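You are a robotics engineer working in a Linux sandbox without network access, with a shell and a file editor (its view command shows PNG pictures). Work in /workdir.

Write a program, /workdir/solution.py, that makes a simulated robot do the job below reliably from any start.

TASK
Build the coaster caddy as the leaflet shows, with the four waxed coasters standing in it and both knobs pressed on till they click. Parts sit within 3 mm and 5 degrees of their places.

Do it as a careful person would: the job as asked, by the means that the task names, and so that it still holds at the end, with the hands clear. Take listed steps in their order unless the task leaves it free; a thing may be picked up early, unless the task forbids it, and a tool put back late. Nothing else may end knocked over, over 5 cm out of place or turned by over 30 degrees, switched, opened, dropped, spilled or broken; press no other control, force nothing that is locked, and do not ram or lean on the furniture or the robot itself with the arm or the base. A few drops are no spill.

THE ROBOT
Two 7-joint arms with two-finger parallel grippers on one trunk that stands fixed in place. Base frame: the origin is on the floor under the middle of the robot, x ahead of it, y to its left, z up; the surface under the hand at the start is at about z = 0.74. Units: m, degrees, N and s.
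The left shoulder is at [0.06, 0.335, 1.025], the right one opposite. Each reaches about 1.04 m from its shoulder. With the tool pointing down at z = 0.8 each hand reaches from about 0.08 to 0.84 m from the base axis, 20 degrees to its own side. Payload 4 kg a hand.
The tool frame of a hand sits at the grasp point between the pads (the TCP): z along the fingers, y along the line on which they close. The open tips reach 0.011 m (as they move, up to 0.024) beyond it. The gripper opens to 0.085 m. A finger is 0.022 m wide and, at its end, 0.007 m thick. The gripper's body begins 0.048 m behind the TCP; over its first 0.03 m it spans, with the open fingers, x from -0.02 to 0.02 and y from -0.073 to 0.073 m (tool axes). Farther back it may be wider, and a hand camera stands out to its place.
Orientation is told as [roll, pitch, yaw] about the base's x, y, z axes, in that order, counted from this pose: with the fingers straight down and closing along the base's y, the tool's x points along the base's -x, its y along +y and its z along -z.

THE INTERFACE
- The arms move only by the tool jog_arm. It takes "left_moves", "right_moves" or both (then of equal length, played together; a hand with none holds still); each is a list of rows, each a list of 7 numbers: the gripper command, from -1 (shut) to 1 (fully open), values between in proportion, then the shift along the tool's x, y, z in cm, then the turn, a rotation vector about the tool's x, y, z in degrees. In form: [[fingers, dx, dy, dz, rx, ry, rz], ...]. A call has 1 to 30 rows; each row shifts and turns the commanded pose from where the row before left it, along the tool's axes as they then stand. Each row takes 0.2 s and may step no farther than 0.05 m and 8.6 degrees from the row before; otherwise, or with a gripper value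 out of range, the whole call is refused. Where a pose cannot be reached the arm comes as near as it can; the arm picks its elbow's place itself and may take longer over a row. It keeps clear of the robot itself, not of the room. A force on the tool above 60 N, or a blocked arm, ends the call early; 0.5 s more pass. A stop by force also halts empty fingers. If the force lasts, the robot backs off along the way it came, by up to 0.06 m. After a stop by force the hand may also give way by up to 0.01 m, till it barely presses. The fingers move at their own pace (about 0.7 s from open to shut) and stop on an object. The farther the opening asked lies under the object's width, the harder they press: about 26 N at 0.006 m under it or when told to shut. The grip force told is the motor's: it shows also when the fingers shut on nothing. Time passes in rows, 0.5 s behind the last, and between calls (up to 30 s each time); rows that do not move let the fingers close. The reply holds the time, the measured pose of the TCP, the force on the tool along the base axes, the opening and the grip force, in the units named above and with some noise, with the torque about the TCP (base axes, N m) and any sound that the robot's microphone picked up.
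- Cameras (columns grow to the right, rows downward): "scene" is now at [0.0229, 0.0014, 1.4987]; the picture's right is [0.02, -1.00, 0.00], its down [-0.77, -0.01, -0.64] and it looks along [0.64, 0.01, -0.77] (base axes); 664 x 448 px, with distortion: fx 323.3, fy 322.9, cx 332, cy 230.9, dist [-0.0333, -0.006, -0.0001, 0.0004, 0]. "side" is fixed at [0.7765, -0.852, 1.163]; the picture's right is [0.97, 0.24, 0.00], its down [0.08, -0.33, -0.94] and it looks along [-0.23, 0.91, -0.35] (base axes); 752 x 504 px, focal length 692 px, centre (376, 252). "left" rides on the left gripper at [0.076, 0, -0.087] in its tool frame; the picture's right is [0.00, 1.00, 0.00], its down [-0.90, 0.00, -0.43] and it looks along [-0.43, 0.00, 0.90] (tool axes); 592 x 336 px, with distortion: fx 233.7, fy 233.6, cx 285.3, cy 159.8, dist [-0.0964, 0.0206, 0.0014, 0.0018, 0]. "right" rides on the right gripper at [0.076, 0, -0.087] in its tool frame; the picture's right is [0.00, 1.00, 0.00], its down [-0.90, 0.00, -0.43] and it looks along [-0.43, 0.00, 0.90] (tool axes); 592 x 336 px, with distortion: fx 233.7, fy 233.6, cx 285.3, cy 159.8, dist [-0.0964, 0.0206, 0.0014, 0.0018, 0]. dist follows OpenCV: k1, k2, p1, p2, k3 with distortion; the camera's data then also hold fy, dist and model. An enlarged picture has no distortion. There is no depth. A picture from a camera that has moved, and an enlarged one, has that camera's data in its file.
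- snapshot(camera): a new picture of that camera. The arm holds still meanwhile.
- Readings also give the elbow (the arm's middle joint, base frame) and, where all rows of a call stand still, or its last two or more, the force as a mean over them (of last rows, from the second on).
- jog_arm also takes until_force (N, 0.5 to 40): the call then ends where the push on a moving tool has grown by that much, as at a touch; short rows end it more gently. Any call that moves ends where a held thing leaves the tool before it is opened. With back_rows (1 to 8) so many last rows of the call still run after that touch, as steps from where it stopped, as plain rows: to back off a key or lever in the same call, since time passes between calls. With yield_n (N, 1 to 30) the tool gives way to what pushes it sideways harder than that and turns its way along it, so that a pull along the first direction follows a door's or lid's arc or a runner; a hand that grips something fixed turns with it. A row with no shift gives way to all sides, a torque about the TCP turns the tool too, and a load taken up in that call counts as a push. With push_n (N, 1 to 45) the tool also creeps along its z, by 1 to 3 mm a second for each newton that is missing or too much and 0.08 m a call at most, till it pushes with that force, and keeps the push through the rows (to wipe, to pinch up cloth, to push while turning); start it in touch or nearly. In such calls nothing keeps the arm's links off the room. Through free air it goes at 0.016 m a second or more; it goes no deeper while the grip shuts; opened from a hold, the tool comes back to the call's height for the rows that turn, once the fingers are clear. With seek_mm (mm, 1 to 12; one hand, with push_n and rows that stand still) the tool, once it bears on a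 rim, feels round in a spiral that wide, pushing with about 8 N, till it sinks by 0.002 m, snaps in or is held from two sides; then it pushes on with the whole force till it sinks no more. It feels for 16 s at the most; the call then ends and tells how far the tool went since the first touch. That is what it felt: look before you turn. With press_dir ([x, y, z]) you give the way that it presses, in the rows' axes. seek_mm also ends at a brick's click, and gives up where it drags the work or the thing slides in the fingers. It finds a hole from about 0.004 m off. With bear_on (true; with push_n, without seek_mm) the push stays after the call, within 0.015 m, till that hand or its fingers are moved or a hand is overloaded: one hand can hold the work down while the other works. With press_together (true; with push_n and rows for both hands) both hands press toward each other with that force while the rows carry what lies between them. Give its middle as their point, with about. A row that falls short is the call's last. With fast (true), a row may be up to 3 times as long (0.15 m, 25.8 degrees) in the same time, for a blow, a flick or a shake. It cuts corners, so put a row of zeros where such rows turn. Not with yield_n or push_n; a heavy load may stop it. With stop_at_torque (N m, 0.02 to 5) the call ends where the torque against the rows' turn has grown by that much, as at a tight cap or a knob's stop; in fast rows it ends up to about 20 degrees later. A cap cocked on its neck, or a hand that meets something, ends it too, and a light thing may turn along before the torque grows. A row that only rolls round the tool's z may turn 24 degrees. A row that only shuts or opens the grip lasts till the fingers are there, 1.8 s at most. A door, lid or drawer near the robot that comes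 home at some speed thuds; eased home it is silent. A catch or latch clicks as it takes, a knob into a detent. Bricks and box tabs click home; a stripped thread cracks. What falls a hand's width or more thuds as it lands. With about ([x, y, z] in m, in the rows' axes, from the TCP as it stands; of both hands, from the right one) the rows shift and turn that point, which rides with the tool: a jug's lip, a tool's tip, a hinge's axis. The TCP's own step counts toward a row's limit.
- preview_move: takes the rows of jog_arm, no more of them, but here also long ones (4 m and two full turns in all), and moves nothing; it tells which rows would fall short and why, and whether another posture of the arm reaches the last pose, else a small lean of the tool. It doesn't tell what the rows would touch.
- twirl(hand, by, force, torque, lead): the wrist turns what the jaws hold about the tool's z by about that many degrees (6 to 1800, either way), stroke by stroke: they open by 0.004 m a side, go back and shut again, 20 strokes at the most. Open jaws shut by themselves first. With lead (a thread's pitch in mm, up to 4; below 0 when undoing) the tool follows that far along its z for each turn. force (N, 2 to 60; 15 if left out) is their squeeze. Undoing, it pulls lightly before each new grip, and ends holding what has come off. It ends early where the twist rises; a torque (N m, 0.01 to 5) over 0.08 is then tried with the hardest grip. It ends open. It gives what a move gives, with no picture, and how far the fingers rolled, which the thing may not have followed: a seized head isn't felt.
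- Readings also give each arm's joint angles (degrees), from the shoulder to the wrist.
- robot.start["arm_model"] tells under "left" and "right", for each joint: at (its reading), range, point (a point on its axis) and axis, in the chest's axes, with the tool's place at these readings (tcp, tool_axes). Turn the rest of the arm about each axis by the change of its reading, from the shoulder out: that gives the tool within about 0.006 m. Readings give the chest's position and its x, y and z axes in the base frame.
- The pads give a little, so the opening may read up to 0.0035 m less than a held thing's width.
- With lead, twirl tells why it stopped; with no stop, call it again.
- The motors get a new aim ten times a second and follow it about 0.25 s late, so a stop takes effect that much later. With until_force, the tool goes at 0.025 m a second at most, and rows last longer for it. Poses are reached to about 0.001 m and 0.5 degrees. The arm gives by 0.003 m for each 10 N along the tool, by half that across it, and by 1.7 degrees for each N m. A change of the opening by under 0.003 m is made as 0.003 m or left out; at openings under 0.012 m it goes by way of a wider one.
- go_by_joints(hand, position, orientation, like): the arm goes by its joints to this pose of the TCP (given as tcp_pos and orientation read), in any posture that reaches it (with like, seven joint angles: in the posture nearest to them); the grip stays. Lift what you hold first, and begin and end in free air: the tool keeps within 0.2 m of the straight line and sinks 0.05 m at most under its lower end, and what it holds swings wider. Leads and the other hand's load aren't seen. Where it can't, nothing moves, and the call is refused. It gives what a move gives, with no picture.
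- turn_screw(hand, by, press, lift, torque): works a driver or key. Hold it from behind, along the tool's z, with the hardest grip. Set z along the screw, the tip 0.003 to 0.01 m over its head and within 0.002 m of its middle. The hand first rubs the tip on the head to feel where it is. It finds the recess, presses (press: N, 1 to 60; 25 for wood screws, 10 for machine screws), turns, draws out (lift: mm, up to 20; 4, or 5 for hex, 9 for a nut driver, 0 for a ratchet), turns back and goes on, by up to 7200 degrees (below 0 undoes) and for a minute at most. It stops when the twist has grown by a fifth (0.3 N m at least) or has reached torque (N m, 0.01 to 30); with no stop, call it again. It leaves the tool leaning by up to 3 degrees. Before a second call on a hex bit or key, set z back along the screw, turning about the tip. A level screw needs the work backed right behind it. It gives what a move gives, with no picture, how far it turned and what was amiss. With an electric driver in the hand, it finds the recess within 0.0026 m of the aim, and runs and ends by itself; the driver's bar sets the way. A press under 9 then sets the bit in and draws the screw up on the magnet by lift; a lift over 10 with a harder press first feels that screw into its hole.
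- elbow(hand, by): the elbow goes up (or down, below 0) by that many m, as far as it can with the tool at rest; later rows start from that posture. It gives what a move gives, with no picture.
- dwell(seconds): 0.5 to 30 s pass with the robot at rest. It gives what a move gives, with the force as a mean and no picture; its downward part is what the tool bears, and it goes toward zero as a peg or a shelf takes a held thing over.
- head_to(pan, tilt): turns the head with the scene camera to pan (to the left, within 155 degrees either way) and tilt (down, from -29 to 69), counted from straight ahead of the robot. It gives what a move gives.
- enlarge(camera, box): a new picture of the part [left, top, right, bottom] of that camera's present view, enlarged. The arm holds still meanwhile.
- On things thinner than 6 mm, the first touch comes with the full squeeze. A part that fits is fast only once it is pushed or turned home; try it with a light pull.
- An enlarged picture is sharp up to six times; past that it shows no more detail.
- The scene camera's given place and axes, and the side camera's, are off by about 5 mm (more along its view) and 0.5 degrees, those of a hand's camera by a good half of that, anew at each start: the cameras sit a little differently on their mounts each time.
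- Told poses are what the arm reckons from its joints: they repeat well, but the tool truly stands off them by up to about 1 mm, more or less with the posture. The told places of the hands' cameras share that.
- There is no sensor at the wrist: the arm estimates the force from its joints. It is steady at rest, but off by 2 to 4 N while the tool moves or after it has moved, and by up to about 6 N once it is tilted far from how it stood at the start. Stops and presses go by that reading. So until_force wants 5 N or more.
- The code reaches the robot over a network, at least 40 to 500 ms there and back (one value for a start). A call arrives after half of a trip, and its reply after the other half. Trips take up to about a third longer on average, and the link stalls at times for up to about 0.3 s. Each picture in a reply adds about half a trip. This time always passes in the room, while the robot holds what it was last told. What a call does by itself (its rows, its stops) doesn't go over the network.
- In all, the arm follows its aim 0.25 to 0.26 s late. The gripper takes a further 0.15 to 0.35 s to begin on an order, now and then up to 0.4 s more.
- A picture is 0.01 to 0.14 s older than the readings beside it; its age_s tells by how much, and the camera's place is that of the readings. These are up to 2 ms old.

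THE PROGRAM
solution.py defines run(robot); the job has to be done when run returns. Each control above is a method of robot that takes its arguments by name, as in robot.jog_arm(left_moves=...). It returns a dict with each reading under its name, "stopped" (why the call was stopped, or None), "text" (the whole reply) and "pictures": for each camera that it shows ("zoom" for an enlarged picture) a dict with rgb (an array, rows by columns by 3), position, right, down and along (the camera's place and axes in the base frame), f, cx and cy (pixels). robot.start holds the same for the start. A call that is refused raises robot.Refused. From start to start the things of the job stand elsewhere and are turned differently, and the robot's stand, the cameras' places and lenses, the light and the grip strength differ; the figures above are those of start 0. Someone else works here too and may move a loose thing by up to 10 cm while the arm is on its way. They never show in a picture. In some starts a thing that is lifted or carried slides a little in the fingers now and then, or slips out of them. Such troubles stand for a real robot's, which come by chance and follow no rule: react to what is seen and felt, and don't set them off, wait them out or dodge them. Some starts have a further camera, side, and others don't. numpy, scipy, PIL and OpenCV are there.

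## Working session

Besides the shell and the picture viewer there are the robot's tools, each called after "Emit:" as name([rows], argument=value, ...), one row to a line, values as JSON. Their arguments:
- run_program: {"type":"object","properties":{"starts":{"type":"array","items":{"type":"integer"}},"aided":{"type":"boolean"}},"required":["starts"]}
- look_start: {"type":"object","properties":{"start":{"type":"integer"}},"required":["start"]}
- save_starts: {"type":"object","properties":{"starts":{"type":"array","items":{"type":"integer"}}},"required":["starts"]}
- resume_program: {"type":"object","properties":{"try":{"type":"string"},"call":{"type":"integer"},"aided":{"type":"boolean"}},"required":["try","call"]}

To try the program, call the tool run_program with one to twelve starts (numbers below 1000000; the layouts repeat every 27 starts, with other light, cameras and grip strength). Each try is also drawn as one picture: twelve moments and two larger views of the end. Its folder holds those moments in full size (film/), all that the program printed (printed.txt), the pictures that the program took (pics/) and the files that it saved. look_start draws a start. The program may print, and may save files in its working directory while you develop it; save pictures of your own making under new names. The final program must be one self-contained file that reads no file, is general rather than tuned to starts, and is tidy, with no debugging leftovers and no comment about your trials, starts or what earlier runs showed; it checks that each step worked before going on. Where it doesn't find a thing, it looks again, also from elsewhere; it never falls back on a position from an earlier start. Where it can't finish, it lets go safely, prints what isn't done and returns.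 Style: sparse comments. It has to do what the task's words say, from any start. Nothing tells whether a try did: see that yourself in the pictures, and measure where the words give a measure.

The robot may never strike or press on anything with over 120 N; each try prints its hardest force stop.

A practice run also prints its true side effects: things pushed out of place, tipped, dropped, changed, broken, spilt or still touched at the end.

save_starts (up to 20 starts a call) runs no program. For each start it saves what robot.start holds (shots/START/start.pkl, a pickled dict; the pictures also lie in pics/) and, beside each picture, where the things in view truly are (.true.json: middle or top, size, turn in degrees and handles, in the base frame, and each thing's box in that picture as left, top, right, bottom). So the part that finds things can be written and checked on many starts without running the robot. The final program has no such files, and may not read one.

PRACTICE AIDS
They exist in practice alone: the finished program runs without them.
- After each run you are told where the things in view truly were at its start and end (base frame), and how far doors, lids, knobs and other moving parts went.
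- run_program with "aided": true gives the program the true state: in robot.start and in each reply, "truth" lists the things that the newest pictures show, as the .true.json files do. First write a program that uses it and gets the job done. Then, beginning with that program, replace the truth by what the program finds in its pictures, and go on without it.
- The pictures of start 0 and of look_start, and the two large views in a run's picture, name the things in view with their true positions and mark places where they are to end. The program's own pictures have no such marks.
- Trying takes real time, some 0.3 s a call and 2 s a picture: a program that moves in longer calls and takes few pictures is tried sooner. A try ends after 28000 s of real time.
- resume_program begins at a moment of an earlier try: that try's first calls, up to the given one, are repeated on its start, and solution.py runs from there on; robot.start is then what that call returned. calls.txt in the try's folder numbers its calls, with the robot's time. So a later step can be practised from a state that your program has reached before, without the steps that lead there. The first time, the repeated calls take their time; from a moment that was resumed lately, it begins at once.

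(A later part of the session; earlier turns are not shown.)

```bash
cd /workdir; cat dev/p4_kit.py
```

```text
# ---------------------------------------------------------------- the steps of the leaflet

@dataclass(eq=False)
class Grip:
    cost: float
    width: float
    T: np.ndarray  # the tool in the frame of the held part
    rock: np.ndarray = field(default_factory=pose)  # how the part tips as the fingers close
    down: np.ndarray = field(default_factory=pose)  # how the part is turned when it is set down
    play: float = 0.016  # the fingers come this much wider


class Drag(Grip):
    """Finger tips set on a part's top, to slide it over the bench."""


class Roll(Grip):
    """One finger tip on a flat part's top and the other on its near side, to turn it up about its far bottom edge."""
    STEEP = 73  # from here on its foot no longer skids
    SINK = 0.0025

    def __init__(self, shape, quarter, face, shift, finger):
        _, thick, length = np.ptp(shape.points(), axis=0)
        self.edge = pose(shape.middle(), pitch=quarter) @ pose(yaw=face) @ pose((shift * MM, -thick / 2, -length / 2))
        self.near, top = np.array([(0, 0.36 * thick, length), (0, thick, 0.2 * length)])
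        width = norm(self.near - top)
        tips = pose((self.near + top) / 2, roll=90 + np.degrees(np.arcsin(0.64 * thick / width)))
        super().__init__(abs(shift) / 60, width, self.edge @ tips @ pose((0, 0, -finger_length(width)), finger), play=0.002)

    def way(self, T):
        """The tool's poses that stand up a part lying at T, and where it then stands."""
        edge = T @ self.edge
        slope = np.degrees(np.arctan2(edge[2, 2], edge[2, 1]))

        def turned(angle):  # at first it is pushed along too, which keeps it against the near finger
            ahead = np.cross(UP, edge[:3, 0]) * np.interp(angle - slope, (0, 30), (0, 0.009))
            return shifted(edge @ pose(roll=slope - angle), ahead)

        way = [raised(turned(a) @ inverse(self.edge) @ self.T, -self.SINK) for a in np.linspace(slope, self.STEEP, 20)]
        way += [shifted(way[-1], apply(turned(a), self.near) - apply(turned(self.STEEP), self.near)) for a in (78, 82, 86, 91)]
        return way, turned(90) @ inverse(self.edge)


@dataclass(eq=False)
class Kind:
    name: str
    wood: str
    seats: list  # on the base
    hover: float  # this far over its seat it is still free
    gates: dict  # heights over the seat (mm) where it may catch, with its play there in x and y (mm)
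    grips: list
    spare_grips: list = field(default_factory=list)  # to move it when it has fallen over or lies in a tight place
    rolls: list = field(default_factory=list)
    turns: tuple = (0, 180)
    tilts: tuple = (0,)
    way_in: tuple = ((0, 0, 0),)  # at a height (mm): its shift (mm) and its slope toward the leading end
    rest: float = 0.0  # it is let go this far over its seat; heights count from there
    slide: float = 6.0  # it still goes in after sliding this far in the fingers (mm)

    @property
    def shape(self):
        return SHAPES[self.name]


def grip_at(width, x, z, yaw, lean, roll=0, best=0, cost=0.0):
    """The grip with the middle of the finger tips at x, z (mm) of a part."""
    T = pose(yaw=yaw) @ tool((x * MM, 0, z * MM), 0, lean)
    rock = pose((0, 0, 0.011), roll=roll) @ pose((0, 0, -0.011))
    return Grip(cost + abs(lean - best) / 40 + 0.3 * (lean < 0) + abs(roll) / 10, width * MM, shifted(T, -TIP * T[:3, 2]), rock)


def sine(angle):
    return np.sin(np.radians(angle))


def low_grips(width, floor, yaws, shifts=(0,), rolls=(0,), leans=(0, 12, 24, 36, -12, -24, -36)):
    return [grip_at(width, x + 3 * sine(lean), floor + 8 * abs(sine(lean)) + 12 * abs(sine(roll)), yaw, lean, roll, cost=abs(x) / 60)
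            for yaw, x, roll, lean in product(yaws, shifts, rolls, leans)]


def side_grips(width, places, cost=0.0):
    return [grip_at(width, side * x, z, yaw, side * lean, best=side * 45, cost=cost)
            for (x, z, lean), side, yaw in product(places, (1, -1), (90, 270))]


def lying(grips, *ways):
    """The same grips from above on a part that lies in these ways."""
    return [replace(grip, T=inverse(way) @ grip.T, down=way) for way in ways for grip in grips]


def rolls_of(name, quarters, shifts):
    return [Roll(SHAPES[name], *choice) for choice in product(quarters, (0, 180), shifts, (0, 180))]


END = Kind("end piece", "pale", [pose((x * MM, 0, 0), 90) for x in (-66, 66)], 0.030, {13.5: (0.9, 0.7)},
           [grip_at(12, 20 * sine(lean), 99, yaw, lean) for yaw in (0, 180) for lean in (0, 12, 22, 32, -12, -22, -32)]
           + side_grips(30, [(-4.5, 115, 30), (-2.8, 117, 45), (-0.5, 122, 60)], 2.0),
           side_grips(30, [(2, 124, 75), (4.5, 124, 88)], 2.0))
# A rail is laid in the slots a little to one end, then pushed along till its notches drop.
RAIL = Kind("rail", "walnut", [pose((0, y * MM, 0.016)) for y in (-55, 55)], 0.030, {12.5: (9, 0.6)},
            low_grips(10, 5, (0, 180), (0, -25, 25), (0, -9, 9, -18, 18)),
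            lying(low_grips(22, 2, (0, 180), (0, -40, 40), (0, -9, 9)), *(pose((0, s * 0.011, 0.005), roll=s * 90) for s in (1, -1))),
            rolls_of("rail", (0,), (0, -35, 35)), way_in=((0, 4, 0),), rest=0.008)
# A coaster's gripped corner goes in first and leans on the groove's end, so that the far corner clears.
COASTER = Kind("coaster", "pale", [pose((x * MM, 0, -0.014), 90) for x in (-39, -13, 13, 39)], 0.070,
               {55: (2.0, 9), 17: (1.8, 0.45), 11.5: (1.5, 0.6)},
               [grip_at(15, x, 80, yaw, lean, best=20) for yaw in (0, 180)
                for x, lean in ((-33, 30), (-35, 20), (-36, 10), (0, 0), (33, -30), (35, -20))],
               lying([grip_at(15, x, 81, yaw, lean, cost=0.3) for yaw in (0, 180) for x, lean in
                      ((0, 0), (-25, 0), (25, 0), (-35, 20), (35, -20), (-34, 45), (34, -45))],
                     *(pose((0, 0, 0.0475), pitch=a) @ pose((0, 0, -0.0475)) for a in (0, 90, 180, 270))),
               rolls_of("coaster", (0, 90, 180, 270), (0, -20, 20)),
               tilts=(0, -2, 2), way_in=((4, 1, 0), (9.5, 1.6, 3), (12.6, 1.6, 3.5), (14.6, -1.6, 3.5), (24, -1.6, 3.5), (48, 0.2, 3.5)), slide=2.0)
BAR = Kind("handle bar", "walnut", [pose((0, 0, 0.132))], 0.040, {22: (1.0, 1.0)}, low_grips(26, 2.5, (0, 180), (0, -25, 25)))
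KNOB = Kind("knob", "walnut", [pose((x * MM, 0, 0.144)) for x in (-66, 66)], 0.034, {10: (0.8, 0.8)},
            low_grips(20, 4, range(0, 360, 30)),
            side_grips(20, [(0, 9.5, 45), (2, 11, 60)]) + low_grips(20, 7, range(0, 360, 10), (-5, 5), leans=(0, 6, -6)),
            turns=tuple(range(0, 360, 30)), slide=3.5)
STEPS = [END, RAIL, COASTER, BAR, KNOB]
LOW_THINGS = slab(rectangle(-100, 1400, -900, 900), 700, TABLE / MM + 12)
HOLDERS = {"rack": (COASTER, [pose((0, y * MM, -0.015)) for y in (-69, -23, 23, 69)]),
           "stand": (END, [pose((0, y * MM, 0)) for y in (-32, 32)])}


@dataclass(eq=False)
class Part:
    kind: Kind
    T: np.ndarray
    rough: bool = True
    stray: bool = False  # no longer as it was laid out
    slides: int = 0
    clicked: bool = False

    def placed(self):
        return self.kind.shape.moved(self.T)

    def middle(self):
        return apply(self.T, self.kind.shape.middle())

    def drags(self):
        axis = abs(self.T[2, :3]).argmax()
        normal, thick = self.T[:3, axis] * np.sign(self.T[2, axis]), np.ptp(self.kind.shape.points(), axis=0)[axis]
        top, placed = self.middle() + normal * thick / 2, self.placed()
        flat = pose(top) @ turning(normal, UP) @ pose(-top) @ self.T
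        for opening, yaw, lean in product((0.07, 0.03, 0.0), range(0, 360, 15), (0, 20)):
            T = tool(top, heading(flat) + yaw, lean) @ pose((0, 0, -finger_length(opening)))
            tips = top + np.outer((1, -1), T[:3, 1]) * (opening / 2 + 0.003) - 0.003 * UP
            if thick < 0.03 and normal[2] > 0.75 and placed.distance(tips).max() < 0:
                yield Drag(lean / 40 - 15 * opening, opening, inverse(flat) @ T, inverse(self.T) @ flat, flat, 0.0)


def settled(kind, T):
    """A found pose, turned the most upright among like ones, and squared up if it lies on something level."""
    middle = pose(kind.shape.middle())
    alike = {COASTER: [pose(pitch=a) for a in (0, 90, 180, 270)], BAR: [pose(), pose(roll=180)],
             KNOB: [pose(yaw=a) for a in range(360)]}.get(kind, [pose()])
    C = max((T @ middle @ R for R in alike), key=lambda C: C[2, 2] + 0.01 * C[2, 1])
    axis = np.abs(C[2, :3]).argmax()
    squared = shifted(turning(C[:3, axis] * np.sign(C[2, axis]), UP) @ shifted(C, -C[:3, 3]), C[:3, 3]) @ inverse(middle)
    if kind.shape.apart(squared, C @ inverse(middle)) < 0.0035:
        for level in (TABLE, TABLE + 0.02, TABLE + 0.0055):
            drop = level - apply(squared, kind.shape.points())[:, 2].min()
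            if abs(drop) < 0.003:
                return raised(squared, drop)
    return C @ inverse(middle)


class Bench:
    """What is known of the things on the bench."""

    def __init__(self):
        self.base = None
        self.rough = {"base", "rack", "stand"}
        self.fixed = {}
        self.row = None  # the frame of the line of holders
        self.keep_off = Shape()
        self.unsure = Shape()  # where a lost part may be
        self.loose = []
        self.fitted = []  # parts with their poses on the base

    def caddy(self, wood=None):
        parts = total(part.placed() for part in self.fitted if wood in (None, part.kind.wood))
        return parts if wood == "walnut" else SHAPES["base"] + parts

    def free_seats(self, kind):
        taken = [part.T for part in self.fitted if part.kind is kind]
        return [S for S in kind.seats if all(gap(S, T)[0] > 0.005 for T in taken)]

    def loose_ones(self, kind):
        return [part for part in self.loose if part.kind is kind]

    def missing(self, kind):
        return len(self.free_seats(kind)) - len(self.loose_ones(kind))

    def things(self, *without):
        """The shapes of all that is known, but for those parts and names."""
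        shapes = [SHAPES[name].moved(T) for name, T in self.fixed.items() if name not in without]
        shapes += [part.placed() for part in self.loose if part not in without]
        if self.base is not None and "base" not in without:
            shapes.append(self.caddy().moved(self.base))
        return total(shapes)

    def obstacles(self):
        return self.things() + self.keep_off + self.unsure + LOW_THINGS

    def off_bench(self, points):
        """How far these points lie outside the part of the bench that belongs to this job."""
        u, v, _ = np.moveaxis(apply(inverse(self.row), points), -1, 0)
        return np.max([-0.535 - u, u - 0.22, -0.235 - v, v - 0.25], 0)

    def relief(self, *without):
        exact = [name for name in ("base", "rack", "stand") if name not in self.rough]
        racked = [part for part in self.loose if part.kind.wood == "pale" and not part.rough]
        others = [item for item in (*self.fixed, "base", *self.loose) if item not in exact + racked]
        return Relief(pose((*self.base[:2, 3], 0), heading(self.base)), self.off_bench, (self.things(*others, *without), 0.007),
                      (self.things(*exact, *racked, *without) + self.keep_off + LOW_THINGS, 0.02))

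    def room(self, T, opening, *without):
        """How much room the hand has at T and on its way up, told up to 12 mm."""
        hands = [hand_shape(opening).moved(drawn_back(T, z)) for z in (0, 0.015, 0.035, 0.06, 0.1, 0.15)]
        if hands[0].points()[:, 2].min() < TABLE:
            return -1.0
        things = self.things(*without)
        return min(min(clearance(hand, things, 0.012), 0.008 + 0.3 * clearance(hand, self.keep_off, 0.014)) for hand in hands)

    # -------- from the head's picture

    def lay_out(self, picture):
        """Finds the base, the holders with their parts, and the leaflet."""
        self.base, self.fixed, self.loose = None, {}, []
        if not self.find_base(picture):
            return False
        for name, (kind, slots) in HOLDERS.items():
            body = total(kind.shape.moved(S) for S in slots)
            found = detect(picture, SHAPES[name] + body, kind.wood, pose((0, 0, TABLE + 0.02)), self.things(), body)
            if not found:
                return False
            self.fixed[name] = found.T
            self.loose += [Part(kind, found.T @ S) for S in slots]
        along = self.fixed["stand"][:3, 3] - self.fixed["rack"][:3, 3]
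        for part in self.loose:
            if part.T[:3, 1] @ along > 0:  # the cork faces away from the stand
                part.T = part.T @ pose(yaw=180)
        self.row = row = pose((*self.fixed["stand"][:2, 3], TABLE), np.degrees(np.arctan2(along[1], along[0])))
        self.fixed["leaflet"] = search(picture, SHAPES["leaflet"], row @ pose((-0.225, 0.103, 0)), 0.09, 6,
                                       self.things(), 0.004)[1]
        # Beyond the stand are the hoses, valves and sign of another job; behind the bench is a wall.
        zones = [(165, 500, -220, 50, 16), (160, 500, 50, 200, 130), (190, 500, 160, 200, 420), (-600, 500, 320, 360, 600)]
        self.keep_off = total(slab(rectangle(*zone[:4]), 0, zone[4]) for zone in zones).moved(row)
        return True

    def find_base(self, picture):
        found = detect(picture, self.caddy(), "pale", pose((0, 0, TABLE + 0.02)), self.things("base"), SHAPES["base"],
                       360 if self.fitted else 180)
        if found and self.base is not None and not self.fitted and gap(found.T, self.base)[1] > 90:
            found.T = found.T @ pose(yaw=180)
        if found:
            self.base = found.T
        return bool(found)

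    def find_loose(self, picture, rough, kinds=(BAR, RAIL, KNOB)):
        for kind in kinds:
            for _ in range(self.missing(kind)):
                found = detect(picture, kind.shape, kind.wood, pose((0, 0, TABLE)), self.things(), turn=6 if kind is KNOB else 180)
                if not found:
                    break
                self.loose.append(Part(kind, found.T, rough))

    def unexplained(self, picture, kind):
        """The two places where the most of this kind's wood shows though nothing known is there."""
        places = BENCH[self.off_bench(BENCH) < 0]
        known = 1 - picture.without(np.ones(picture.size[::-1], np.float32), self.things())
        size = int(0.02 / picture.pixel_size(self.base[:3, 3])) | 1
        image = cv2.blur(picture.woods[kind.wood] * (1 - cv2.dilate(known, np.ones((size, size)))), (size, size))
        scores, found = likeness(picture, image, 0.01 * UP[None], places), []
        while len(found) < 2 and scores.max() > 0.1:
            found.append(places[scores.argmax()] + 0.02 * UP)
            scores[norm(places - found[-1]) < 0.12] = 0
        return found

    # -------- from the hands' pictures

    def check_base(self, picture, screens=Shape()):
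        """Follows the caddy; False if it should show there and doesn't."""
        screens = screens + self.things("base")
        if len(picture.visible(self.caddy().moved(self.base), screens)) < 80:
            return True
        for span in (0.025,) if "base" in self.rough else (0.0, 0.025):
            found = refit(picture, self.caddy(), self.base, screens, span, 6)
            if found.support > 0.5:
                self.base = found.T
                self.rough.discard("base")
                return True
        return self.find_base(picture)

    def check_holders(self, picture):
        for name, (kind, _) in HOLDERS.items():
            T = self.fixed[name]
            parts = [part for part in self.loose_ones(kind) if part.rough]
            shape = SHAPES[name] + total(part.placed() for part in parts).moved(inverse(T))
            screens = self.things(name, *parts)
            if name in self.rough and len(picture.visible(shape.moved(T), screens)) > 150:
                found = refit(picture, shape, T, screens, 0.022, 4)
                if found.support > 0.5:
                    self.fixed[name] = found.T
                    self.rough.discard(name)
                    for part in parts:
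                        part.T, part.rough = found.T @ inverse(T) @ part.T, False

    def check_part(self, picture, part):
        screens = self.things(part)
        tries = [refit(picture, part.kind.shape, part.T, screens, span, 0 if part.kind is KNOB else 8) for span in (0.0, 0.025)]
        found = max(tries, key=lambda guess: guess.match)
        if found.seen > 8 and found.support * wood_share(picture, found.placed(), part.kind.wood, screens) > 0.42:
            part.T, part.rough = found.T, False
            return True
        return False

    def lies_down(self, picture, knob):
        """Whether a knob that has passed for upright fits the picture better on its side."""
        lying = [knob.T @ pose((0, 0, 0.01), yaw, 90) @ pose((0, 0, -0.011)) for yaw in range(0, 360, 20)]
        matches = [refit(picture, knob.kind.shape, T, self.things(knob), 0.006, 10).match for T in [knob.T] + lying]
        return knob.T[2, 2] > 0.9 and np.argmax(matches) > 0

    def update(self, picture, wanted=None):
        """Follows all that the picture shows well, and drops what is no longer there."""
        self.check_holders(picture)
        base_seen = self.check_base(picture)
        for part in list(self.loose):
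            if part is wanted or (part.kind.wood == "walnut" and shown(picture, part.placed(), self.things(part)) > 0.8):
                if not self.check_part(picture, part):
                    self.loose.remove(part)
        self.find_loose(picture, False)
        return base_seen

    def resting_poses(self, kind, spot, count=120000):
        """Many ways in which a part might have come to rest near a spot."""
        angles = RANDOM.uniform(-180, 180, (count, 3))
        level = RANDOM.random((count, 2)) < 0.6
        angles[:, :2] = np.where(level, np.round(angles[:, :2] / 90) * 90, angles[:, :2])
        angles[:, 1] *= np.where(RANDOM.random(count) < 0.8, 0.15 * ~level[:, 1], 1.0)
        poses = np.tile(np.eye(4), (count, 1, 1))
        poses[:, :3, :3] = Rotation.from_euler("xyz", angles, degrees=True).as_matrix()
        poses[:, :2, 3] = spot[:2] + RANDOM.normal(0, 0.06, (count, 2)) - (poses[:, :2, :3] @ kind.shape.middle())
        ground = Relief(pose(spot), self.off_bench, (self.things("leaflet"), 0))
        lifts = []
        for point in RANDOM.permutation(kind.shape.marks["at"])[:60]:
            at = poses[:, :3, :3] @ point + poses[:, :3, 3]
            lifts.append(np.maximum(ground.top[(*ground.cells(at).T,)], TABLE) - at[:, 2])
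        poses[:, 2, 3] = np.max(lifts, 0)
        homes = [self.base @ S for S in self.free_seats(kind)]
        homes += [self.fixed[name] @ S for name, (held, slots) in HOLDERS.items() if held is kind for S in slots]
        return np.array([*poses, *(raised(T, z) for T in homes for z in np.arange(0, 0.03, 0.004))])

    def find_stray(self, pictures, kind, spot):
        """Finds a part however it lies near this spot, and notes it as loose, or as fitted if it is in its seat."""
        other_wood = [part for part in self.loose if part.kind.wood != kind.wood]
        same_wood = self.things(*self.fixed, "base", *other_wood) + self.caddy(kind.wood).moved(self.base)
        found = locate(pictures, kind.shape, kind.wood, self.resting_poses(kind, spot), self.things(), same_wood)
        borne = found.placed().points()[:, 2].min() < TABLE + 0.01 or clearance(found.placed(), self.things("leaflet")) < 0.008
        if found.score < 0.1 or not borne:  # the leaflet shows such parts too
            return False
        T = found.T
        if kind is COASTER:
            front, back = (0.3 if amount is None else amount for amount in engraving(pictures, T, self.things()))
            T = T @ pose(yaw=180 * (back > front))
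        T, self.unsure = settled(kind, T), Shape()
        for S, turn in product(self.free_seats(kind), (0, 180)):
            seat = S @ pose(yaw=heading(inverse(self.base @ S) @ T) if kind is KNOB else turn)
            if kind.shape.apart(self.base @ seat, T) < 0.0035:
                self.fitted.append(Part(kind, seat))
                return True
        self.loose.append(Part(kind, T, False, True))
        return True
```

```bash
cd /workdir; sed -n 1,380p dev/p5_job.py
```

```text
# ---------------------------------------------------------------- the job

HEADS = [dict(pan=-8, tilt=56), dict(pan=5, tilt=50), dict(pan=-20, tilt=62)]


class Odds:
    """Where an opening may lie (mm), judged by the touches that have missed it."""
    GRID = np.moveaxis(np.indices((71, 71)), 0, -1) * 0.2 - 7

    def __init__(self, about, play):
        self.about, self.play = about, np.array(play)
        self.chance = sum(share / size ** 2 * np.exp(-0.5 * (norm(self.GRID) / size) ** 2) for share, size in ((0.85, 0.9), (0.15, 2.4)))

    def missed(self, at):
        self.chance *= 1 - 0.9 * np.prod(ramp(abs(self.GRID + self.about - at) - self.play, 0.3, -0.3), -1)

    def best(self):
        hit = ndimage.gaussian_filter(ndimage.uniform_filter(self.chance, (self.play * 10).astype(int) | 1, mode="constant"), 2)
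        return self.about + self.GRID[np.unravel_index((hit * (1 - 1e-3 * norm(self.GRID))).argmax(), hit.shape)]


@dataclass
class Plan:
    arm: Arm
    part: Part
    grip: Grip
    cost: float
    seat: np.ndarray = None  # the part on the base; None if it is only to be set down elsewhere
    put: np.ndarray = None  # the tool's pose as it sets it down
    tilt: float = 0.0
    lead: float = 1.0  # the part's leading end
    G: np.ndarray = None  # the part in the tool frame, while it is held
    width: float = 0.0
    watch: Watch = None
    slid: bool = False

    def take(self):
        return self.part.T @ self.grip.rock @ self.grip.T

    def opening(self):
        return self.grip.width + self.grip.play

    def held(self):
        return self.arm.T @ self.G

    def squared(self):
        """The held part in the tool frame, as flat jaws leave it."""
        G = turning(self.G[:3, :3] @ self.grip.T[:3, 1], (0, 1, 0)) @ self.G
        G[:3, 3] = self.G[:3, 3] * (1, 0, 1)
        return G

    def load(self):
        """The part in the tool frame; if it has slid, in all the ways that it may hang."""
        shape = self.part.kind.shape.moved(inverse(self.grip.T) if self.G is None else self.G)
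        if not self.slid:
            return shape
        pad, down = pose((0, 0, 0.014)), -UP @ self.arm.T[:3, :3]
        x, _, z = shape.middle() - pad[:3, 3]
        swing = 2 * wrap(np.degrees(np.arctan2(down[0], down[2]) - np.arctan2(x, z)))
        return total(shape.moved(pose(0.008 * down) @ pad @ pose(pitch=a) @ inverse(pad)) for a in np.linspace(0, swing, 5))

    def way_in(self, height):
        """The part's pose in the frame of its seat, at this height."""
        heights, *values = np.transpose(self.part.kind.way_in)
        shift, slope = (self.lead * np.interp(height / MM, heights, v) for v in values)
        return pose((shift * MM, 0, height + self.part.kind.rest), 0, slope, self.tilt)


class Job:
    def __init__(self, robot):
        self.robot = robot
        self.failures = (Trouble, robot.Refused)
        self.arms = [Arm(robot, side) for side in ("left", "right")]
        self.bench = Bench()
        self.holding = None  # the plan of the part in a hand
        self.spot = None  # where the part in work was last known
        self.tried = []  # the arms and grips used since a part was last fitted

    # -------- moving

    def route(self, arm, B, margin=0.03):
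        """A path for the open hand that rises no higher than it must and ends straight over B."""
        obstacles, hand = self.bench.obstacles(), hand_shape(OPEN)
        way = [arm.aim] + arm.sweep(arm.aim, B)
        need = []
        for T in way:
            while clearance(hand.moved(T), obstacles, margin) < margin:
                T = raised(T, 0.015)
            need.append(T[2, 3])
        need = np.minimum(np.maximum.accumulate(need), np.maximum.accumulate(need[::-1])[::-1])
        way = [raised(T, z - T[2, 3]) for T, z in zip(way, ndimage.maximum_filter1d(need, 3))]
        return line(arm.aim, way[0], 0.02), paced(way, margin + 0.005)

    def make_way(self, arm):
        for other in self.arms:
            if other is not arm:
                self.park(other)
        self.untangle(arm)

    def untangle(self, arm):
        """Brings an arm that has wound up back to its usual posture, high over the bench."""
        if arm.tangled():
            reach = wrist(arm.aim) - arm.shoulder
            arm.follow([shifted(arm.aim, 0.04 * unit(UP + unit(reach * (1, 1, 0)) * np.sign(0.5 - norm(reach))))])
            for path in self.route(arm, arm.home):
                arm.follow(path)
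            if arm.T[2, 3] < 1.06:
                raise Trouble(f"the {arm.side} arm is stuck")
            arm.go_home()

    def way_to(self, arm, B, onward=()):
        """A route to over B that the arm can follow, as well as these poses after it; or None."""
        for margin in (0.03, 0.012):
            rise, across = self.route(arm, B, margin)
            if arm.can_follow(rise + across + list(onward)):
                return rise, across
        return None

    def can_travel(self, arm, B, onward=()):
        self.make_way(arm)
        return self.way_to(arm, B, onward) is not None

    def travel(self, arm, B, command=1.0):
        rise, across = self.way_to(arm, B) or self.route(arm, B)
        self.move(arm, rise)
        arm.command = command
        self.move(arm, across)

    def move(self, arm, path, **options):
        stopped = arm.follow(path, **options)
        self.check_hold()
        if stopped:
            raise Trouble(f"the {arm.side} hand was stopped: {stopped}")

    def park(self, arm):
        if gap(arm.T, arm.rest)[0] < 0.03:
            return
        if self.bench.row is None:
            up = raised(arm.aim, max(0.0, 1.08 - arm.T[2, 3]))
            self.move(arm, line(arm.aim, up, 0.03) + arm.sweep(up, arm.rest))
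        else:
            self.untangle(arm)
            self.travel(arm, arm.rest)

    def check_hold(self):
        plan = self.holding
        if plan:
            self.spot = apply(plan.held(), plan.part.kind.shape.middle())
            if plan.part.kind is END and 0.006 < plan.arm.width < plan.width - 0.002:
                plan.G, plan.width, plan.slid = inverse(plan.arm.T) @ raised(plan.held(), -0.04), plan.arm.width, True
                raise Trouble("the end piece slid down to its peg")
            if plan.arm.width < plan.width - 0.005:
                self.holding = None
                raise Trouble(f"the {plan.part.kind.name} slipped out")

    # -------- looking

    def overview(self, head):
        for arm in self.arms:
            self.park(arm)
        self.robot.head_to(**head)
        whole = Picture(self.robot.snapshot(camera="scene")["pictures"]["scene"])
        corners = whole.project(np.array([(0.18, 0.38, TABLE), (0.18, -0.6, TABLE), (0.8, 0.45, 1.03), (0.95, -0.5, 1.0)]))
        box = np.clip([corners.min(0), corners.max(0)], 0, whole.size).astype(int).ravel().tolist()
        return Picture(self.robot.enlarge(camera="scene", box=box)["pictures"]["zoom"])

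    def survey(self):
        for arm in self.arms:
            arm.calibrate(self.robot.start["pictures"][arm.side])
        for picture in map(self.overview, HEADS):
            if self.bench.lay_out(picture):
                self.bench.find_loose(picture, True)
                return
        raise Trouble("the kit wasn't found")

    def look_round(self, spot):
        """Pictures of a spot from four sides."""
        arm = self.arms[int(spot[1] < 0.03)]
        things, obstacles = self.bench.things(), self.bench.obstacles()
        near = spot + 0.02 * (np.indices((3, 3, 2)).reshape(3, -1).T - (1, 1, 0))
        near = near[things.distance(near) > 0]
        views = []
        for yaw, lean in product(np.arange(0, 360, 30) + RANDOM.uniform(0, 30), (0, 15, 30)):
            for back in np.arange(0.11, 0.33, 0.03):
                T = tool(spot, yaw, lean) @ pose((0, 0, -back))
                if clearance(hand_shape(OPEN).moved(T), obstacles) >= 0.03:
                    eye = apply(T, CAMERA[:3, 3])
                    hidden = np.any([solid.hides(near, eye) for solid in things.solids], 0).sum() / 18
                    views.append((2 * arm.strain(T) ** 2 + 3 * back + 2 * hidden - lean / 100 + RANDOM.uniform(0, 0.2), T, unit(eye - spot)))
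                    break
        pictures, sides = [], []
        while views and len(pictures) < 4:
            alike = [max([np.exp(-(norm(side - other) / 0.6) ** 2) for other in sides], default=0) for _, _, side in views]
            _, T, side = views.pop(np.argmin([view[0] + 2 * a for view, a in zip(views, alike)]))
            if self.can_travel(arm, T):
                self.travel(arm, T)
                pictures.append(arm.look())
                sides.append(side)
        return pictures

    def look_near(self, kind, spot):
        self.bench.unsure = column(spot, 0.12, spot[2] + kind.shape.reach())
        pictures = self.look_round(np.r_[spot[:2], min(spot[2], TABLE + 0.05)])
        if not all([self.bench.check_base(picture) for picture in pictures]):
            self.look_for_base()
        return len(pictures) > 1 and self.bench.find_stray(pictures, kind, spot)

    def look_all_over(self, kind, head):
        picture, before = self.overview(head), self.bench.missing(kind)
        self.bench.find_loose(picture, True)
        spots = self.bench.unexplained(picture, kind) + [self.bench.base[:3, 3] + 0.03 * UP]
        return self.bench.missing(kind) < before or any(self.look_near(kind, spot) for spot in spots)

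    def look_for(self, kind):
        """Looks for a missing part where it was last, then all over the bench, and all that again if need be."""
        found = any((self.spot is not None and self.look_near(kind, self.spot)) or self.look_all_over(kind, head) for head in HEADS)
        self.spot = None
        if not found:
            raise Lost(f"the {kind.name} wasn't found")

    def look_for_base(self):
        if not any(self.bench.find_base(picture) for picture in map(self.overview, HEADS)):
            raise Trouble("the base wasn't found")
        self.bench.rough.add("base")

    def sight(self, plan):
        """Checks the held part and measures it against the caddy, in one picture."""
        arm, part = plan.arm, plan.part
        picture = arm.look()
        self.check_hold()
        if part.slides < 3 and plan.watch.slid(picture, part.kind.slide):
            plan.slid, part.slides = True, part.slides + 1
            raise Trouble(f"the {part.kind.name} slid in the fingers")
        held = Guess(part.kind.shape.moved(plan.G), arm.T, spread(0, 0.4, 0, 0.3, 0, 0.3))
        plan.G = inverse(arm.T) @ fit([picture], held, self.bench.things(), 0.002).T @ plan.G
        if not self.bench.check_base(picture, part.kind.shape.moved(plan.held())):
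            raise Trouble("the caddy isn't where it was")

    # -------- planning

    def seat_choices(self, kind):
        seats = self.bench.free_seats(kind)
        done = [part.T for part in self.bench.fitted if part.kind is kind]
        if kind is COASTER:  # along the row, all facing one way
            seats = [min(seats, key=lambda S: min(gap(S, T)[0] for T in done))] if done else [seats[0], seats[-1]]
        far = max(seats, key=lambda S: gap(self.bench.base @ S, self.bench.fixed["stand"])[0])
        for S, turn, tilt in product(seats, kind.turns, kind.tilts):
            seat = S @ pose(yaw=turn)
            if not (kind is COASTER and done and gap(seat, done[0])[1] > 90):
                yield seat, tilt, 1.0 * (kind is END and S is not far) + abs(tilt) / 20

    def goal(self, plan):
        """The tool's pose with the part in its seat."""
        return self.bench.base @ plan.seat @ pose(roll=plan.tilt) @ plan.grip.T

    def takes(self, part, grips):
        for arm, grip in product(self.arms, grips):
            plan = Plan(arm, part, grip, grip.cost)
            T = plan.take()
            if arm.lifting_strain(T) <= 1.1 and T[2, 2] < -0.35:
                plan.cost += 0.7 * self.tried.count((arm, grip))
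                plan.cost += arm.lifting_strain(T) ** 2 + gap(arm.T, T)[0] / 2 + abs(arm.winding(T) - 180 + arm.joints[6]) / 900
                yield plan

    def roomy(self, plans):
        """The cheapest of these plans that leave the hand room, with the cost of their tightness."""
        rooms, best = {}, []
        for plan in sorted(plans, key=lambda plan: plan.cost):
            if len(best) >= 6 and plan.cost > sorted(p.cost for p in best)[5]:
                break
            if plan.grip not in rooms:
                rooms[plan.grip] = self.bench.room(plan.take(), plan.opening(), plan.part)
            if rooms[plan.grip] > 0.0005:
                room = 0.012 if plan.seat is None else self.bench.room(self.goal(plan), plan.grip.width + 0.004, plan.part)
                plan.cost += 3 * (1 - rooms[plan.grip] / 0.012) ** 2 + 3 * (1 - room / 0.012) ** 2
                best += [plan] if room > -0.004 * (plan.part.kind is COASTER) else []  # its neighbour tips aside
        return sorted(best, key=lambda plan: plan.cost)

    def plans(self, part):
        """The ways to fit this part."""
        found = []
        for start, (seat, tilt, cost) in product(self.takes(part, part.kind.grips), self.seat_choices(part.kind)):
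            plan, arm = replace(start, seat=seat, tilt=tilt, lead=np.sign(start.grip.T[0, 3] + 1e-6)), start.arm
            put = self.goal(plan)
            strain = arm.lifting_strain(put)
            plan.cost += cost + strain ** 2 + abs(arm.winding(put) - arm.winding(plan.take())) / 600
            found += [plan] if strain <= 1.1 else []
        return self.roomy(found)

    def carry_way(self, plan, A, B):
        return plan.arm.lowest_way(A, B, hand_shape(plan.grip.width), plan.load(), self.bench.relief(plan.part), plan.G is not None)

    def seat_plan(self, parts):
        routed = []
        for plan in sorted((plan for part in parts for plan in self.plans(part)), key=lambda plan: plan.cost)[:12]:
            if len(routed) >= 3 and plan.cost + 0.3 > min(other.cost for other, _ in routed):
                break
            on, _, toll = self.carry_way(plan, plan.take(), raised(self.goal(plan), plan.part.kind.hover + plan.part.kind.rest))
            plan.cost += 2 * max(map(plan.arm.strain, on)) ** 2 + toll / 3
            routed.append((plan, on))
        for plan, on in sorted(routed, key=lambda pair: pair[0].cost):
            if self.can_travel(plan.arm, drawn_back(plan.take(), 0.06), [plan.take()] + on + [self.goal(plan)]):
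                return plan
        return None

    def rolls(self, part):
        """The ways to stand this part up where it lies."""
        bench, found = self.bench, []
        things = bench.things(part) + bench.keep_off
        for plan in self.takes(part, part.kind.rolls):
            edge = part.T @ plan.grip.edge
            if abs(edge[2, 0]) > 0.1 or edge[2, 3] > TABLE + 0.004:
                continue
            way, stood = plan.grip.way(part.T)
            stood = part.kind.shape.moved(stood)
            strain = max(map(plan.arm.lifting_strain, way[3::4]))
            if strain < 1 and bench.off_bench(stood.points()).max() < -0.01 and clearance(stood, things) > 0.004:
                room = min(clearance(hand_shape(plan.opening()).moved(T), things, 0.015) for T in [plan.take()] + way[3::4])
                plan.cost += 2 * strain ** 2 + 3 * (1 - room / 0.015) ** 2
                found += [plan] if room > 0.001 else []
        return found

    def roll_plan(self, parts):
        for plan in sorted((plan for part in parts for plan in self.rolls(part)), key=lambda plan: plan.cost)[:10]:
            way = plan.grip.way(plan.part.T)[0]
            if self.can_travel(plan.arm, drawn_back(plan.take(), 0.06), way + [raised(way[-1], 0.12)]):
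                return plan
        return None

    def usable(self, part, T):
        """Whether the part could be fitted, or at least stood up, if it lay at T."""
        before, part.T = part.T, settled(part.kind, T)
        if part.T[2, 2] > 0.9:
            found = self.plans(part)
        else:
            found = self.rolls(part) or self.roomy(self.takes(part, [grip for grip in part.kind.spare_grips if grip.down[2, 2] > 0.9]))
        part.T = before
        return bool(found)

    def drag_way(self, plan, B):
        """The tool's level way to over B, or None if the part or the hand would meet something."""
        A, shares = plan.take(), np.linspace(0, 1, 17)
        way = [shifted(R, A[:3, 3] + s * (B - A)[:3, 3] * (1, 1, 0)) for R, s in zip(plan.arm.turns(A, B, shares, False), shares)]
        things, part, hand = self.bench.things(plan.part), plan.part.placed().moved(inverse(A)), hand_shape(plan.opening())
        least = clearance(part.moved(A), things, 0.004) - 0.001
        clear = all(clearance(part.moved(T), things, 0.004) > least and clearance(hand.moved(T), things, 0.004) > 0 for T in way)
        return way if clear and gap(A, B)[1] < 100 else None

    def free_spots(self, plan):
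        """Places where the part could be set down and taken again, the handiest first; each with the tool's pose and way there."""
        arm, shape, bench, dragged = plan.arm, plan.part.kind.shape, self.bench, isinstance(plan.grip, Drag)
        A, G = (plan.take(), inverse(plan.grip.T)) if plan.G is None else (arm.aim, plan.G)
        down = shape.moved(plan.grip.down)
        down = shifted(plan.grip.down, -np.r_[down.middle()[:2], down.points()[:, 2].min()])
        turns = heading(inverse(bench.row)) + np.arange(-90, 91, 15) if dragged else range(0, 360, 30)
        places = [bench.row @ pose((u * MM, v * MM, 0), yaw) @ down for u, v, yaw in product(range(-480, 130, 30), range(-190, 100, 30), turns)]
        spots = [(2 * arm.lifting_strain(T) ** 2 + gap(A, T)[0] * 2 + abs(arm.winding(T) - arm.winding(A)) / 300, P, T)
                 for P, T in zip(places, places @ inverse(G))]
        things, load, tried, found = bench.things(plan.part) + bench.keep_off, plan.load(), [A], 0
        for margin, (cost, P, T) in product((0.025, 0.01), sorted(spots, key=lambda spot: spot[0])):
            if found == 6 or len(tried) == 40:
                return
            if (cost < 3.5 and all(distance > 0.09 or angle > 25 for distance, angle in (gap(T, other) for other in tried))
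                    and bench.off_bench(apply(T, load.points())).max() < -0.02 and clearance(load.moved(T), things) > margin
                    and bench.room(T, plan.opening(), plan.part) > margin / 3 and (not dragged or self.drag_way(plan, T))):
                tried.append(T)
                if self.usable(plan.part, P):
                    found += 1
                    yield P, T, self.drag_way(plan, T) if dragged else self.carry_way(plan, A, T)[0]

    def shift_plan(self, parts, grips=lambda part: part.kind.grips + part.kind.spare_grips):
        """A way to bring one of these parts to where it can be taken for fitting."""
        plans = [plan for part in parts for plan in self.roomy(self.takes(part, grips(part)))]
        for plan in sorted(plans, key=lambda plan: plan.cost)[:8]:
            for _, plan.put, way in self.free_spots(plan):
                if self.can_travel(plan.arm, drawn_back(plan.take(), 0.06), [plan.take()] + way + [plan.put]):
                    return plan
        return None
```

```bash
cd /workdir; sed -n 381,705p dev/p5_job.py
```

```text
    def choose(self, kind):
        parts = self.bench.loose_ones(kind)
        strays, laid_out = [part for part in parts if part.stray], [part for part in parts if not part.stray]
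        if kind.wood == "pale":  # from the open end of their holder
            laid_out = sorted(laid_out, key=lambda part: gap(part.T, self.bench.base)[0])[:1]
        planners = (self.seat_plan, self.roll_plan, self.shift_plan, partial(self.shift_plan, grips=Part.drags))
        for group, planner in product((strays, laid_out), planners):
            plan = planner(group)
            if plan:
                return plan
        self.forget((strays + laid_out)[0])
        raise Trouble(f"the {kind.name} can't be reached")

    def forget(self, part):
        """Has a part looked for afresh."""
        self.bench.loose.remove(part)
        self.spot = part.middle()

    # -------- the steps

    def approach(self, kind):
        """Brings a hand over a part of this kind and looks at it; None if things aren't as planned."""
        plan = self.choose(kind)
        before, self.spot = plan.part.T, plan.part.middle()
        self.tried.append((plan.arm, plan.grip))
        self.travel(plan.arm, drawn_back(plan.take(), 0.06))
        picture = plan.arm.look()
        if not self.bench.update(picture, plan.part):
            self.look_for_base()
        elif plan.part in self.bench.loose:
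            if kind is KNOB and self.bench.lies_down(picture, plan.part):
                self.forget(plan.part)
            elif gap(before, plan.part.T)[0] < 0.03 and self.bench.room(plan.take(), plan.opening(), plan.part) > 0.0:
                return plan
        return None

    def come_down(self, plan, T):
        arm = plan.arm
        arm.command = 2 * plan.opening() / OPEN - 1
        over = drawn_back(T, min(0.15, arm.T[2, 3] - T[2, 3]))
        self.move(arm, line(arm.aim, over, 0.01) + [over] * 3)
        self.move(arm, line(over, T, 0.005), until_force=10)

    def roll_up(self, plan):
        arm, part = plan.arm, plan.part
        edge, (way, stood) = part.T @ plan.grip.edge, plan.grip.way(part.T)
        self.forget(part)
        self.come_down(plan, shifted(plan.take(), 0.003 * edge[:3, 1] + 0.005 * edge[:3, 2]))
        self.move(arm, line(arm.aim, shifted(plan.take(), 0.002 * edge[:3, 1]), 0.002))
        arm.follow(line(arm.aim, way[0], 0.001))
        arm.grip(plan.grip.width - 0.003)
        self.spot = (self.spot + apply(stood, part.kind.shape.middle())) / 2
        for piece in np.split(np.array(way), (6, 11, 16, 20, 21, 22, 23)):
            if not arm.stuck and norm(arm.force) < 30:
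                arm.follow(list(piece))
        arm.grip(plan.grip.width + 0.008)
        self.move(arm, line(arm.aim, shifted(arm.aim, 0.04 * UP - 0.006 * arm.aim[:3, 2]), 0.005))

    def drag(self, plan):
        arm, way = plan.arm, self.drag_way(plan, plan.put)
        self.forget(plan.part)
        if way:
            self.come_down(plan, raised(way[0], 0.008))
            arm.follow(line(arm.aim, raised(way[0], -0.005), 0.0015), until_force=5)
            way = paced(way[:1] + way, 0.004)
            for piece in np.array_split(np.array(way), len(way) // 25 + 1):
                arm.follow([raised(T, arm.aim[2, 3] - T[2, 3]) for T in piece], push_n=6)
            self.spot = arm.T[:3, 3] + TIP * arm.T[:3, 2]
            self.move(arm, line(arm.aim, raised(arm.aim, 0.04), 0.008))

    def take(self, plan):
        arm, part = plan.arm, plan.part
        self.forget(part)
        self.come_down(plan, plan.take())
        arm.grip(0.0)
        if not -0.004 < arm.width - plan.grip.width < 0.002:
            raise Trouble(f"the fingers didn't close on the {part.kind.name}")
        plan.G = inverse(arm.T) @ part.T @ plan.grip.rock
        plan.G, plan.width, self.holding = plan.squared(), arm.width, plan
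        plan.watch = Watch(arm.look(), plan.load().moved(arm.T), self.bench.things())

    def seating(self, plan, height, offset=(0, 0)):
        """The tool pose that holds the part at this height over its seat."""
        goal = self.bench.base @ plan.seat @ shifted(plan.way_in(height), np.r_[offset, 0] * MM)
        T = goal @ inverse(plan.squared())
        return shifted(T, goal[:3, 3] - (T @ plan.G)[:3, 3])

    def standing(self, plan):
        """The held part's offset from its way in (mm) and its height over its seat."""
        at = apply(inverse(self.bench.base @ plan.seat), plan.held()[:3, 3]) - plan.part.kind.rest * UP
        return (at - plan.way_in(at[2])[:3, 3])[:2] / MM, at[2]

    def carry(self, plan):
        """Brings the held part over its seat, with a look before the narrow stretch."""
        arm = plan.arm
        for leg in range(6):
            hover = self.seating(plan, plan.part.kind.hover)
            distance, angle = gap(arm.T, hover)
            if leg and distance < 0.008 and angle < 8:
                return
            way, roomy, _ = self.carry_way(plan, arm.aim, hover)
            self.move(arm, way[:roomy])
            if leg or len(way) - roomy < 4:
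                self.move(arm, paced([arm.aim] + way[roomy:] + [hover], 0.005), until_force=9)
            self.sight(plan)
        raise Trouble(f"the {plan.part.kind.name} didn't get over its place")

    def feel_in(self, plan):
        """Lowers the held part; where it catches, tries likely places round about. True once it is home."""
        arm, kind = plan.arm, plan.part.kind
        gates = np.array(list(kind.gates)) * MM
        wanted = aimed = np.zeros(2)
        height, caught, gate, odds = kind.hover, np.inf, None, None
        for _ in range(22):
            last = max([-0.006, *gates[gates + 0.004 < height] + 0.0025])
            steps = [height]
            while steps[-1] > last:
                near = any(-0.004 < steps[-1] - z < 0.005 for z in (*gates, 0.0, -0.004))
                steps.append(max(last, steps[-1] - (0.0012 if near else 0.004)))
            down = [self.seating(plan, z, aimed) for z in steps]
            lift = raised(arm.aim, max(0.0, down[0][2, 3] - arm.aim[2, 3]))
            stopped = arm.follow([lift] + line(lift, down[0], 0.002, 1) + down, until_force=7)
            self.check_hold()
            at, height = self.standing(plan)
            if height < -0.003 - kind.rest:  # it gives way in the fingers, or nothing is under it
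                return False
            if height < (4 + kind.slide) * MM and (stopped or last < 0):
                return True
            if stopped or height > last + 0.002:
                nearest = min(kind.gates, key=lambda z: abs(z - height / MM))
                if nearest == gate and height < caught - 0.004:  # it gives way in the fingers
                    return False
                if height < caught - 0.0025:
                    caught, gate, odds = height, nearest, Odds(wanted, kind.gates[nearest])
                if height < caught + 0.002:
                    odds.missed(at)
                wanted = odds.best()
                height += 0.0025
            aimed = wanted + np.clip(0.6 * (aimed - at), -1, 1)
        return False

    def insert(self, plan):
        for _ in range(3):
            self.carry(plan)
            if self.feel_in(plan):
                return
            offset, height = self.standing(plan)
            hover = plan.part.kind.hover
            self.move(plan.arm, [self.seating(plan, z, offset) for z in np.arange(min(height, hover - 0.004) + 0.004, hover + 0.002, 0.004)])
        raise Trouble(f"the {plan.part.kind.name} didn't go home")

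    def reach_in(self, arm, T):
        """Brings the shut fingers down to T."""
        if norm(T[:2, 3] - arm.aim[:2, 3]) > 0.02 or abs(wrap(heading(T) - heading(arm.aim))) > 20:
            self.travel(arm, raised(T, 0.04), -1.0)
        arm.grip(0.0)
        over = raised(T, arm.aim[2, 3] - T[2, 3])
        self.move(arm, line(arm.aim, over, 0.008) + line(over, raised(T, 0.025), 0.012))
        self.move(arm, line(arm.aim, T, 0.004), until_force=10)

    def feel_top(self, arm, touch):
        """Sets the shut fingers on a part; returns how much higher than at that pose they stand."""
        self.reach_in(arm, raised(touch, 0.008))
        arm.follow(line(arm.aim, raised(touch, -0.006), 0.0012), until_force=7)
        return arm.T[2, 3] - touch[2, 3]

    def press_home(self, plan):
        """Presses lightly on a part's top; True if it is home."""
        top = plan.part.kind.shape.points()[:, 2].max() * UP
        touch = touching(self.goal(plan), apply(self.bench.base @ plan.seat, top), -UP)
        proud = self.feel_top(plan.arm, touch)
        self.move(plan.arm, line(plan.arm.aim, drawn_back(touch, 0.05), 0.008))
        return abs(proud) < 0.0022

    def presser(self, top):
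        """The handiest arm to press on a point from above, and its pose there."""
        choices = []
        for arm, turn, lean in product(self.arms, range(0, 360, 30), (0, 12, -12, 24, -24, 36, -36)):
            T = touching(tool(top, heading(arm.aim) + turn, lean), top, -UP)
            cost = arm.lifting_strain(T) ** 2 + gap(arm.T, T)[0] + abs(arm.winding(T) - 180 + arm.joints[6]) / 200 + abs(lean) / 40
            choices.append((cost, arm, T))
        choices = sorted(choices, key=lambda choice: choice[0])[:15]
        return min(choices, key=lambda choice: choice[0] - 300 * min(self.bench.room(choice[2], 0.0), 0.008))[1:]

    def click(self, knob):
        """Presses a knob that sits on its peg, harder and harder, till it clicks and stays so."""
        self.bench.fitted.remove(knob)
        self.spot = apply(self.bench.base @ knob.T, 0.022 * UP)
        arm, touch = self.presser(self.spot)
        self.make_way(arm)
        arm.clicked = False
        if self.feel_top(arm, touch) > -0.004:
            for force in (22, 30, 38):
                if not arm.clicked:
                    arm.follow(line(arm.aim, raised(arm.aim, -0.0004 * force), 0.001), until_force=force)
        self.move(arm, line(arm.aim, drawn_back(touch, 0.05), 0.008))
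        if not arm.clicked:
            raise Trouble("the knob didn't click")
        self.bench.fitted.append(replace(knob, clicked=True))
        self.spot = None

    def pushes(self, plan):
        """For each end of a rail, the tool's pose as it pushes the rail just past its seat; the handier end first."""
        found = []
        for end, lean in product((1, -1), (0, 12, 24, 36)):
            turned = pose(pitch=end * lean) @ tool((0, 0, 0), heading(plan.grip.T))
            T = self.bench.base @ plan.seat @ touching(turned, (end * 0.082, 0, 0.014), np.array([-end, 0, 0]))
            room = self.bench.room(T, 0.0, plan.part)
            found.append((plan.arm.lifting_strain(T) ** 2 + 3 * (1 - room / 0.012) ** 2 + abs(lean - 12) / 60, end, T))
        best = sorted((min((f for f in found if f[1] == end), key=lambda f: f[0]) for end in (1, -1)), key=lambda f: f[0])
        return [(end, T) for cost, end, T in best if cost < 4 or cost == best[0][0]]

    def push_along(self, plan, pushes):
        """Pushes a rail that lies in its slots to and fro till it is home."""
        arm = plan.arm
        for end, T in (pushes * 3)[:3]:
            out = end * 0.011 * (self.bench.base @ plan.seat)[:3, 0]
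            start = shifted(T, out + 0.011 * UP)
            self.reach_in(arm, start)
            arm.follow(line(arm.aim, T, 0.0012), until_force=9)
            self.move(arm, line(arm.aim, shifted(T, out), 0.004) + line(shifted(T, out), raised(start, 0.04), 0.01))
            if self.press_home(plan):
                return True
        return False

    def let_go(self, arm):
        self.holding = None
        arm.grip(arm.width + (0.005 if abs(arm.width - 0.015) < 0.002 else 0.012))
        self.move(arm, line(arm.aim, drawn_back(arm.aim, 0.07), 0.008))

    def put_down(self, plan):
        """Sets the held part on a free spot of the bench, or failing that on whatever is under it."""
        arm, part = plan.arm, plan.part
        for P, T, way in self.free_spots(plan):
            if arm.can_follow(way + [T]):
                self.move(arm, way)
                arm.follow(line(arm.aim, raised(T, -0.012), 0.002), until_force=12 if plan.slid else 6)
                self.check_hold()
                part.T, part.rough, part.stray = settled(part.kind, P), False, True
                self.bench.loose.append(part)
                break
        else:
            height = apply(plan.held(), part.kind.shape.points())[:, 2].min() - TABLE
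            arm.follow(line(arm.aim, raised(arm.aim, -height - 0.005), 0.003), until_force=6)
        self.let_go(arm)

    def sits_right(self, plan):
        """Whether the part shows in its seat; its cross edges tell the most about its height."""
        plan.arm.grip(0.05)
        picture, bench, shape = plan.arm.look(), self.bench, plan.part.kind.shape
        base_seen = bench.check_base(picture, shape.moved(bench.base @ plan.seat))
        whole = fit([picture], Guess(shape, bench.base @ plan.seat, spread(0.7, 0.7, 4, 2, 1, 0.5)), bench.things())
        across = Shape(shape.solids, [shape.marks[abs(shape.marks["along"][:, 1]) > 0.7]])
        ends = fit([picture], Guess(across, whole.T, spread(1, 0, 0.7, 0, 0.5, 0)), bench.things(), 0.002)
        return base_seen and whole.change[2] < 0.0025 and min(whole.match, ends.match) > 0.53

    def fit_one(self, kind):
        plan = self.approach(kind)
        if not plan:
            return
        {Grip: self.take, Roll: self.roll_up, Drag: self.drag}[type(plan.grip)](plan)
        if plan.seat is None:
            return
        pushes = self.pushes(plan) if kind is RAIL else None
        plan.lead = pushes[0][0] if pushes else plan.lead
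        self.insert(plan)
        self.let_go(plan.arm)
        plan.part.T = plan.seat
        if kind is RAIL:
            home = self.push_along(plan, pushes)
        else:
            home = kind is KNOB or self.sits_right(plan) or (kind is not COASTER and self.press_home(plan))
        if not home:
            raise Trouble(f"the {kind.name} doesn't sit right")
        self.bench.fitted.append(plan.part)
        self.spot, self.tried = None, []

    def free_hands(self):
        if self.holding:
            self.put_down(self.holding)
        for arm in self.arms:
            if arm.command < 0 and arm.width > 0.004 and arm.command < 2 * arm.width / OPEN - 1.2:
                self.let_go(arm)

    def do_step(self, kind):
        trouble = Trouble(f"the {kind.name} couldn't be taken")
        for _ in range(len(kind.seats) + 14):
            try:
                self.free_hands()
                if self.bench.missing(kind) and (self.spot is not None or not self.bench.loose_ones(kind)):
                    self.look_for(kind)
                if self.bench.free_seats(kind):
                    self.fit_one(kind)
                for knob in [part for part in self.bench.fitted if part.kind is KNOB and not part.clicked]:
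                    self.click(knob)
            except self.failures as failure:
                trouble = failure
            if not self.bench.free_seats(kind):
                return
            if isinstance(trouble, Lost) and not self.bench.loose_ones(kind):
                break
        raise trouble

    def finish(self):
        for step in [self.free_hands] + [partial(self.park, arm) for arm in self.arms]:
            try:
                step()
            except self.failures as failure:
                print("The hands aren't clear:", failure)

    def build(self):
        self.survey()
        for kind in STEPS:
            self.do_step(kind)


def run(robot):
    job = Job(robot)
    try:
        job.build()
    except job.failures as failure:
        print(f"Stopped: {failure}. Not fitted:",
              ", ".join(f"{len(job.bench.free_seats(kind))} x {kind.name}" for kind in STEPS if job.bench.free_seats(kind)))
    job.finish()
```

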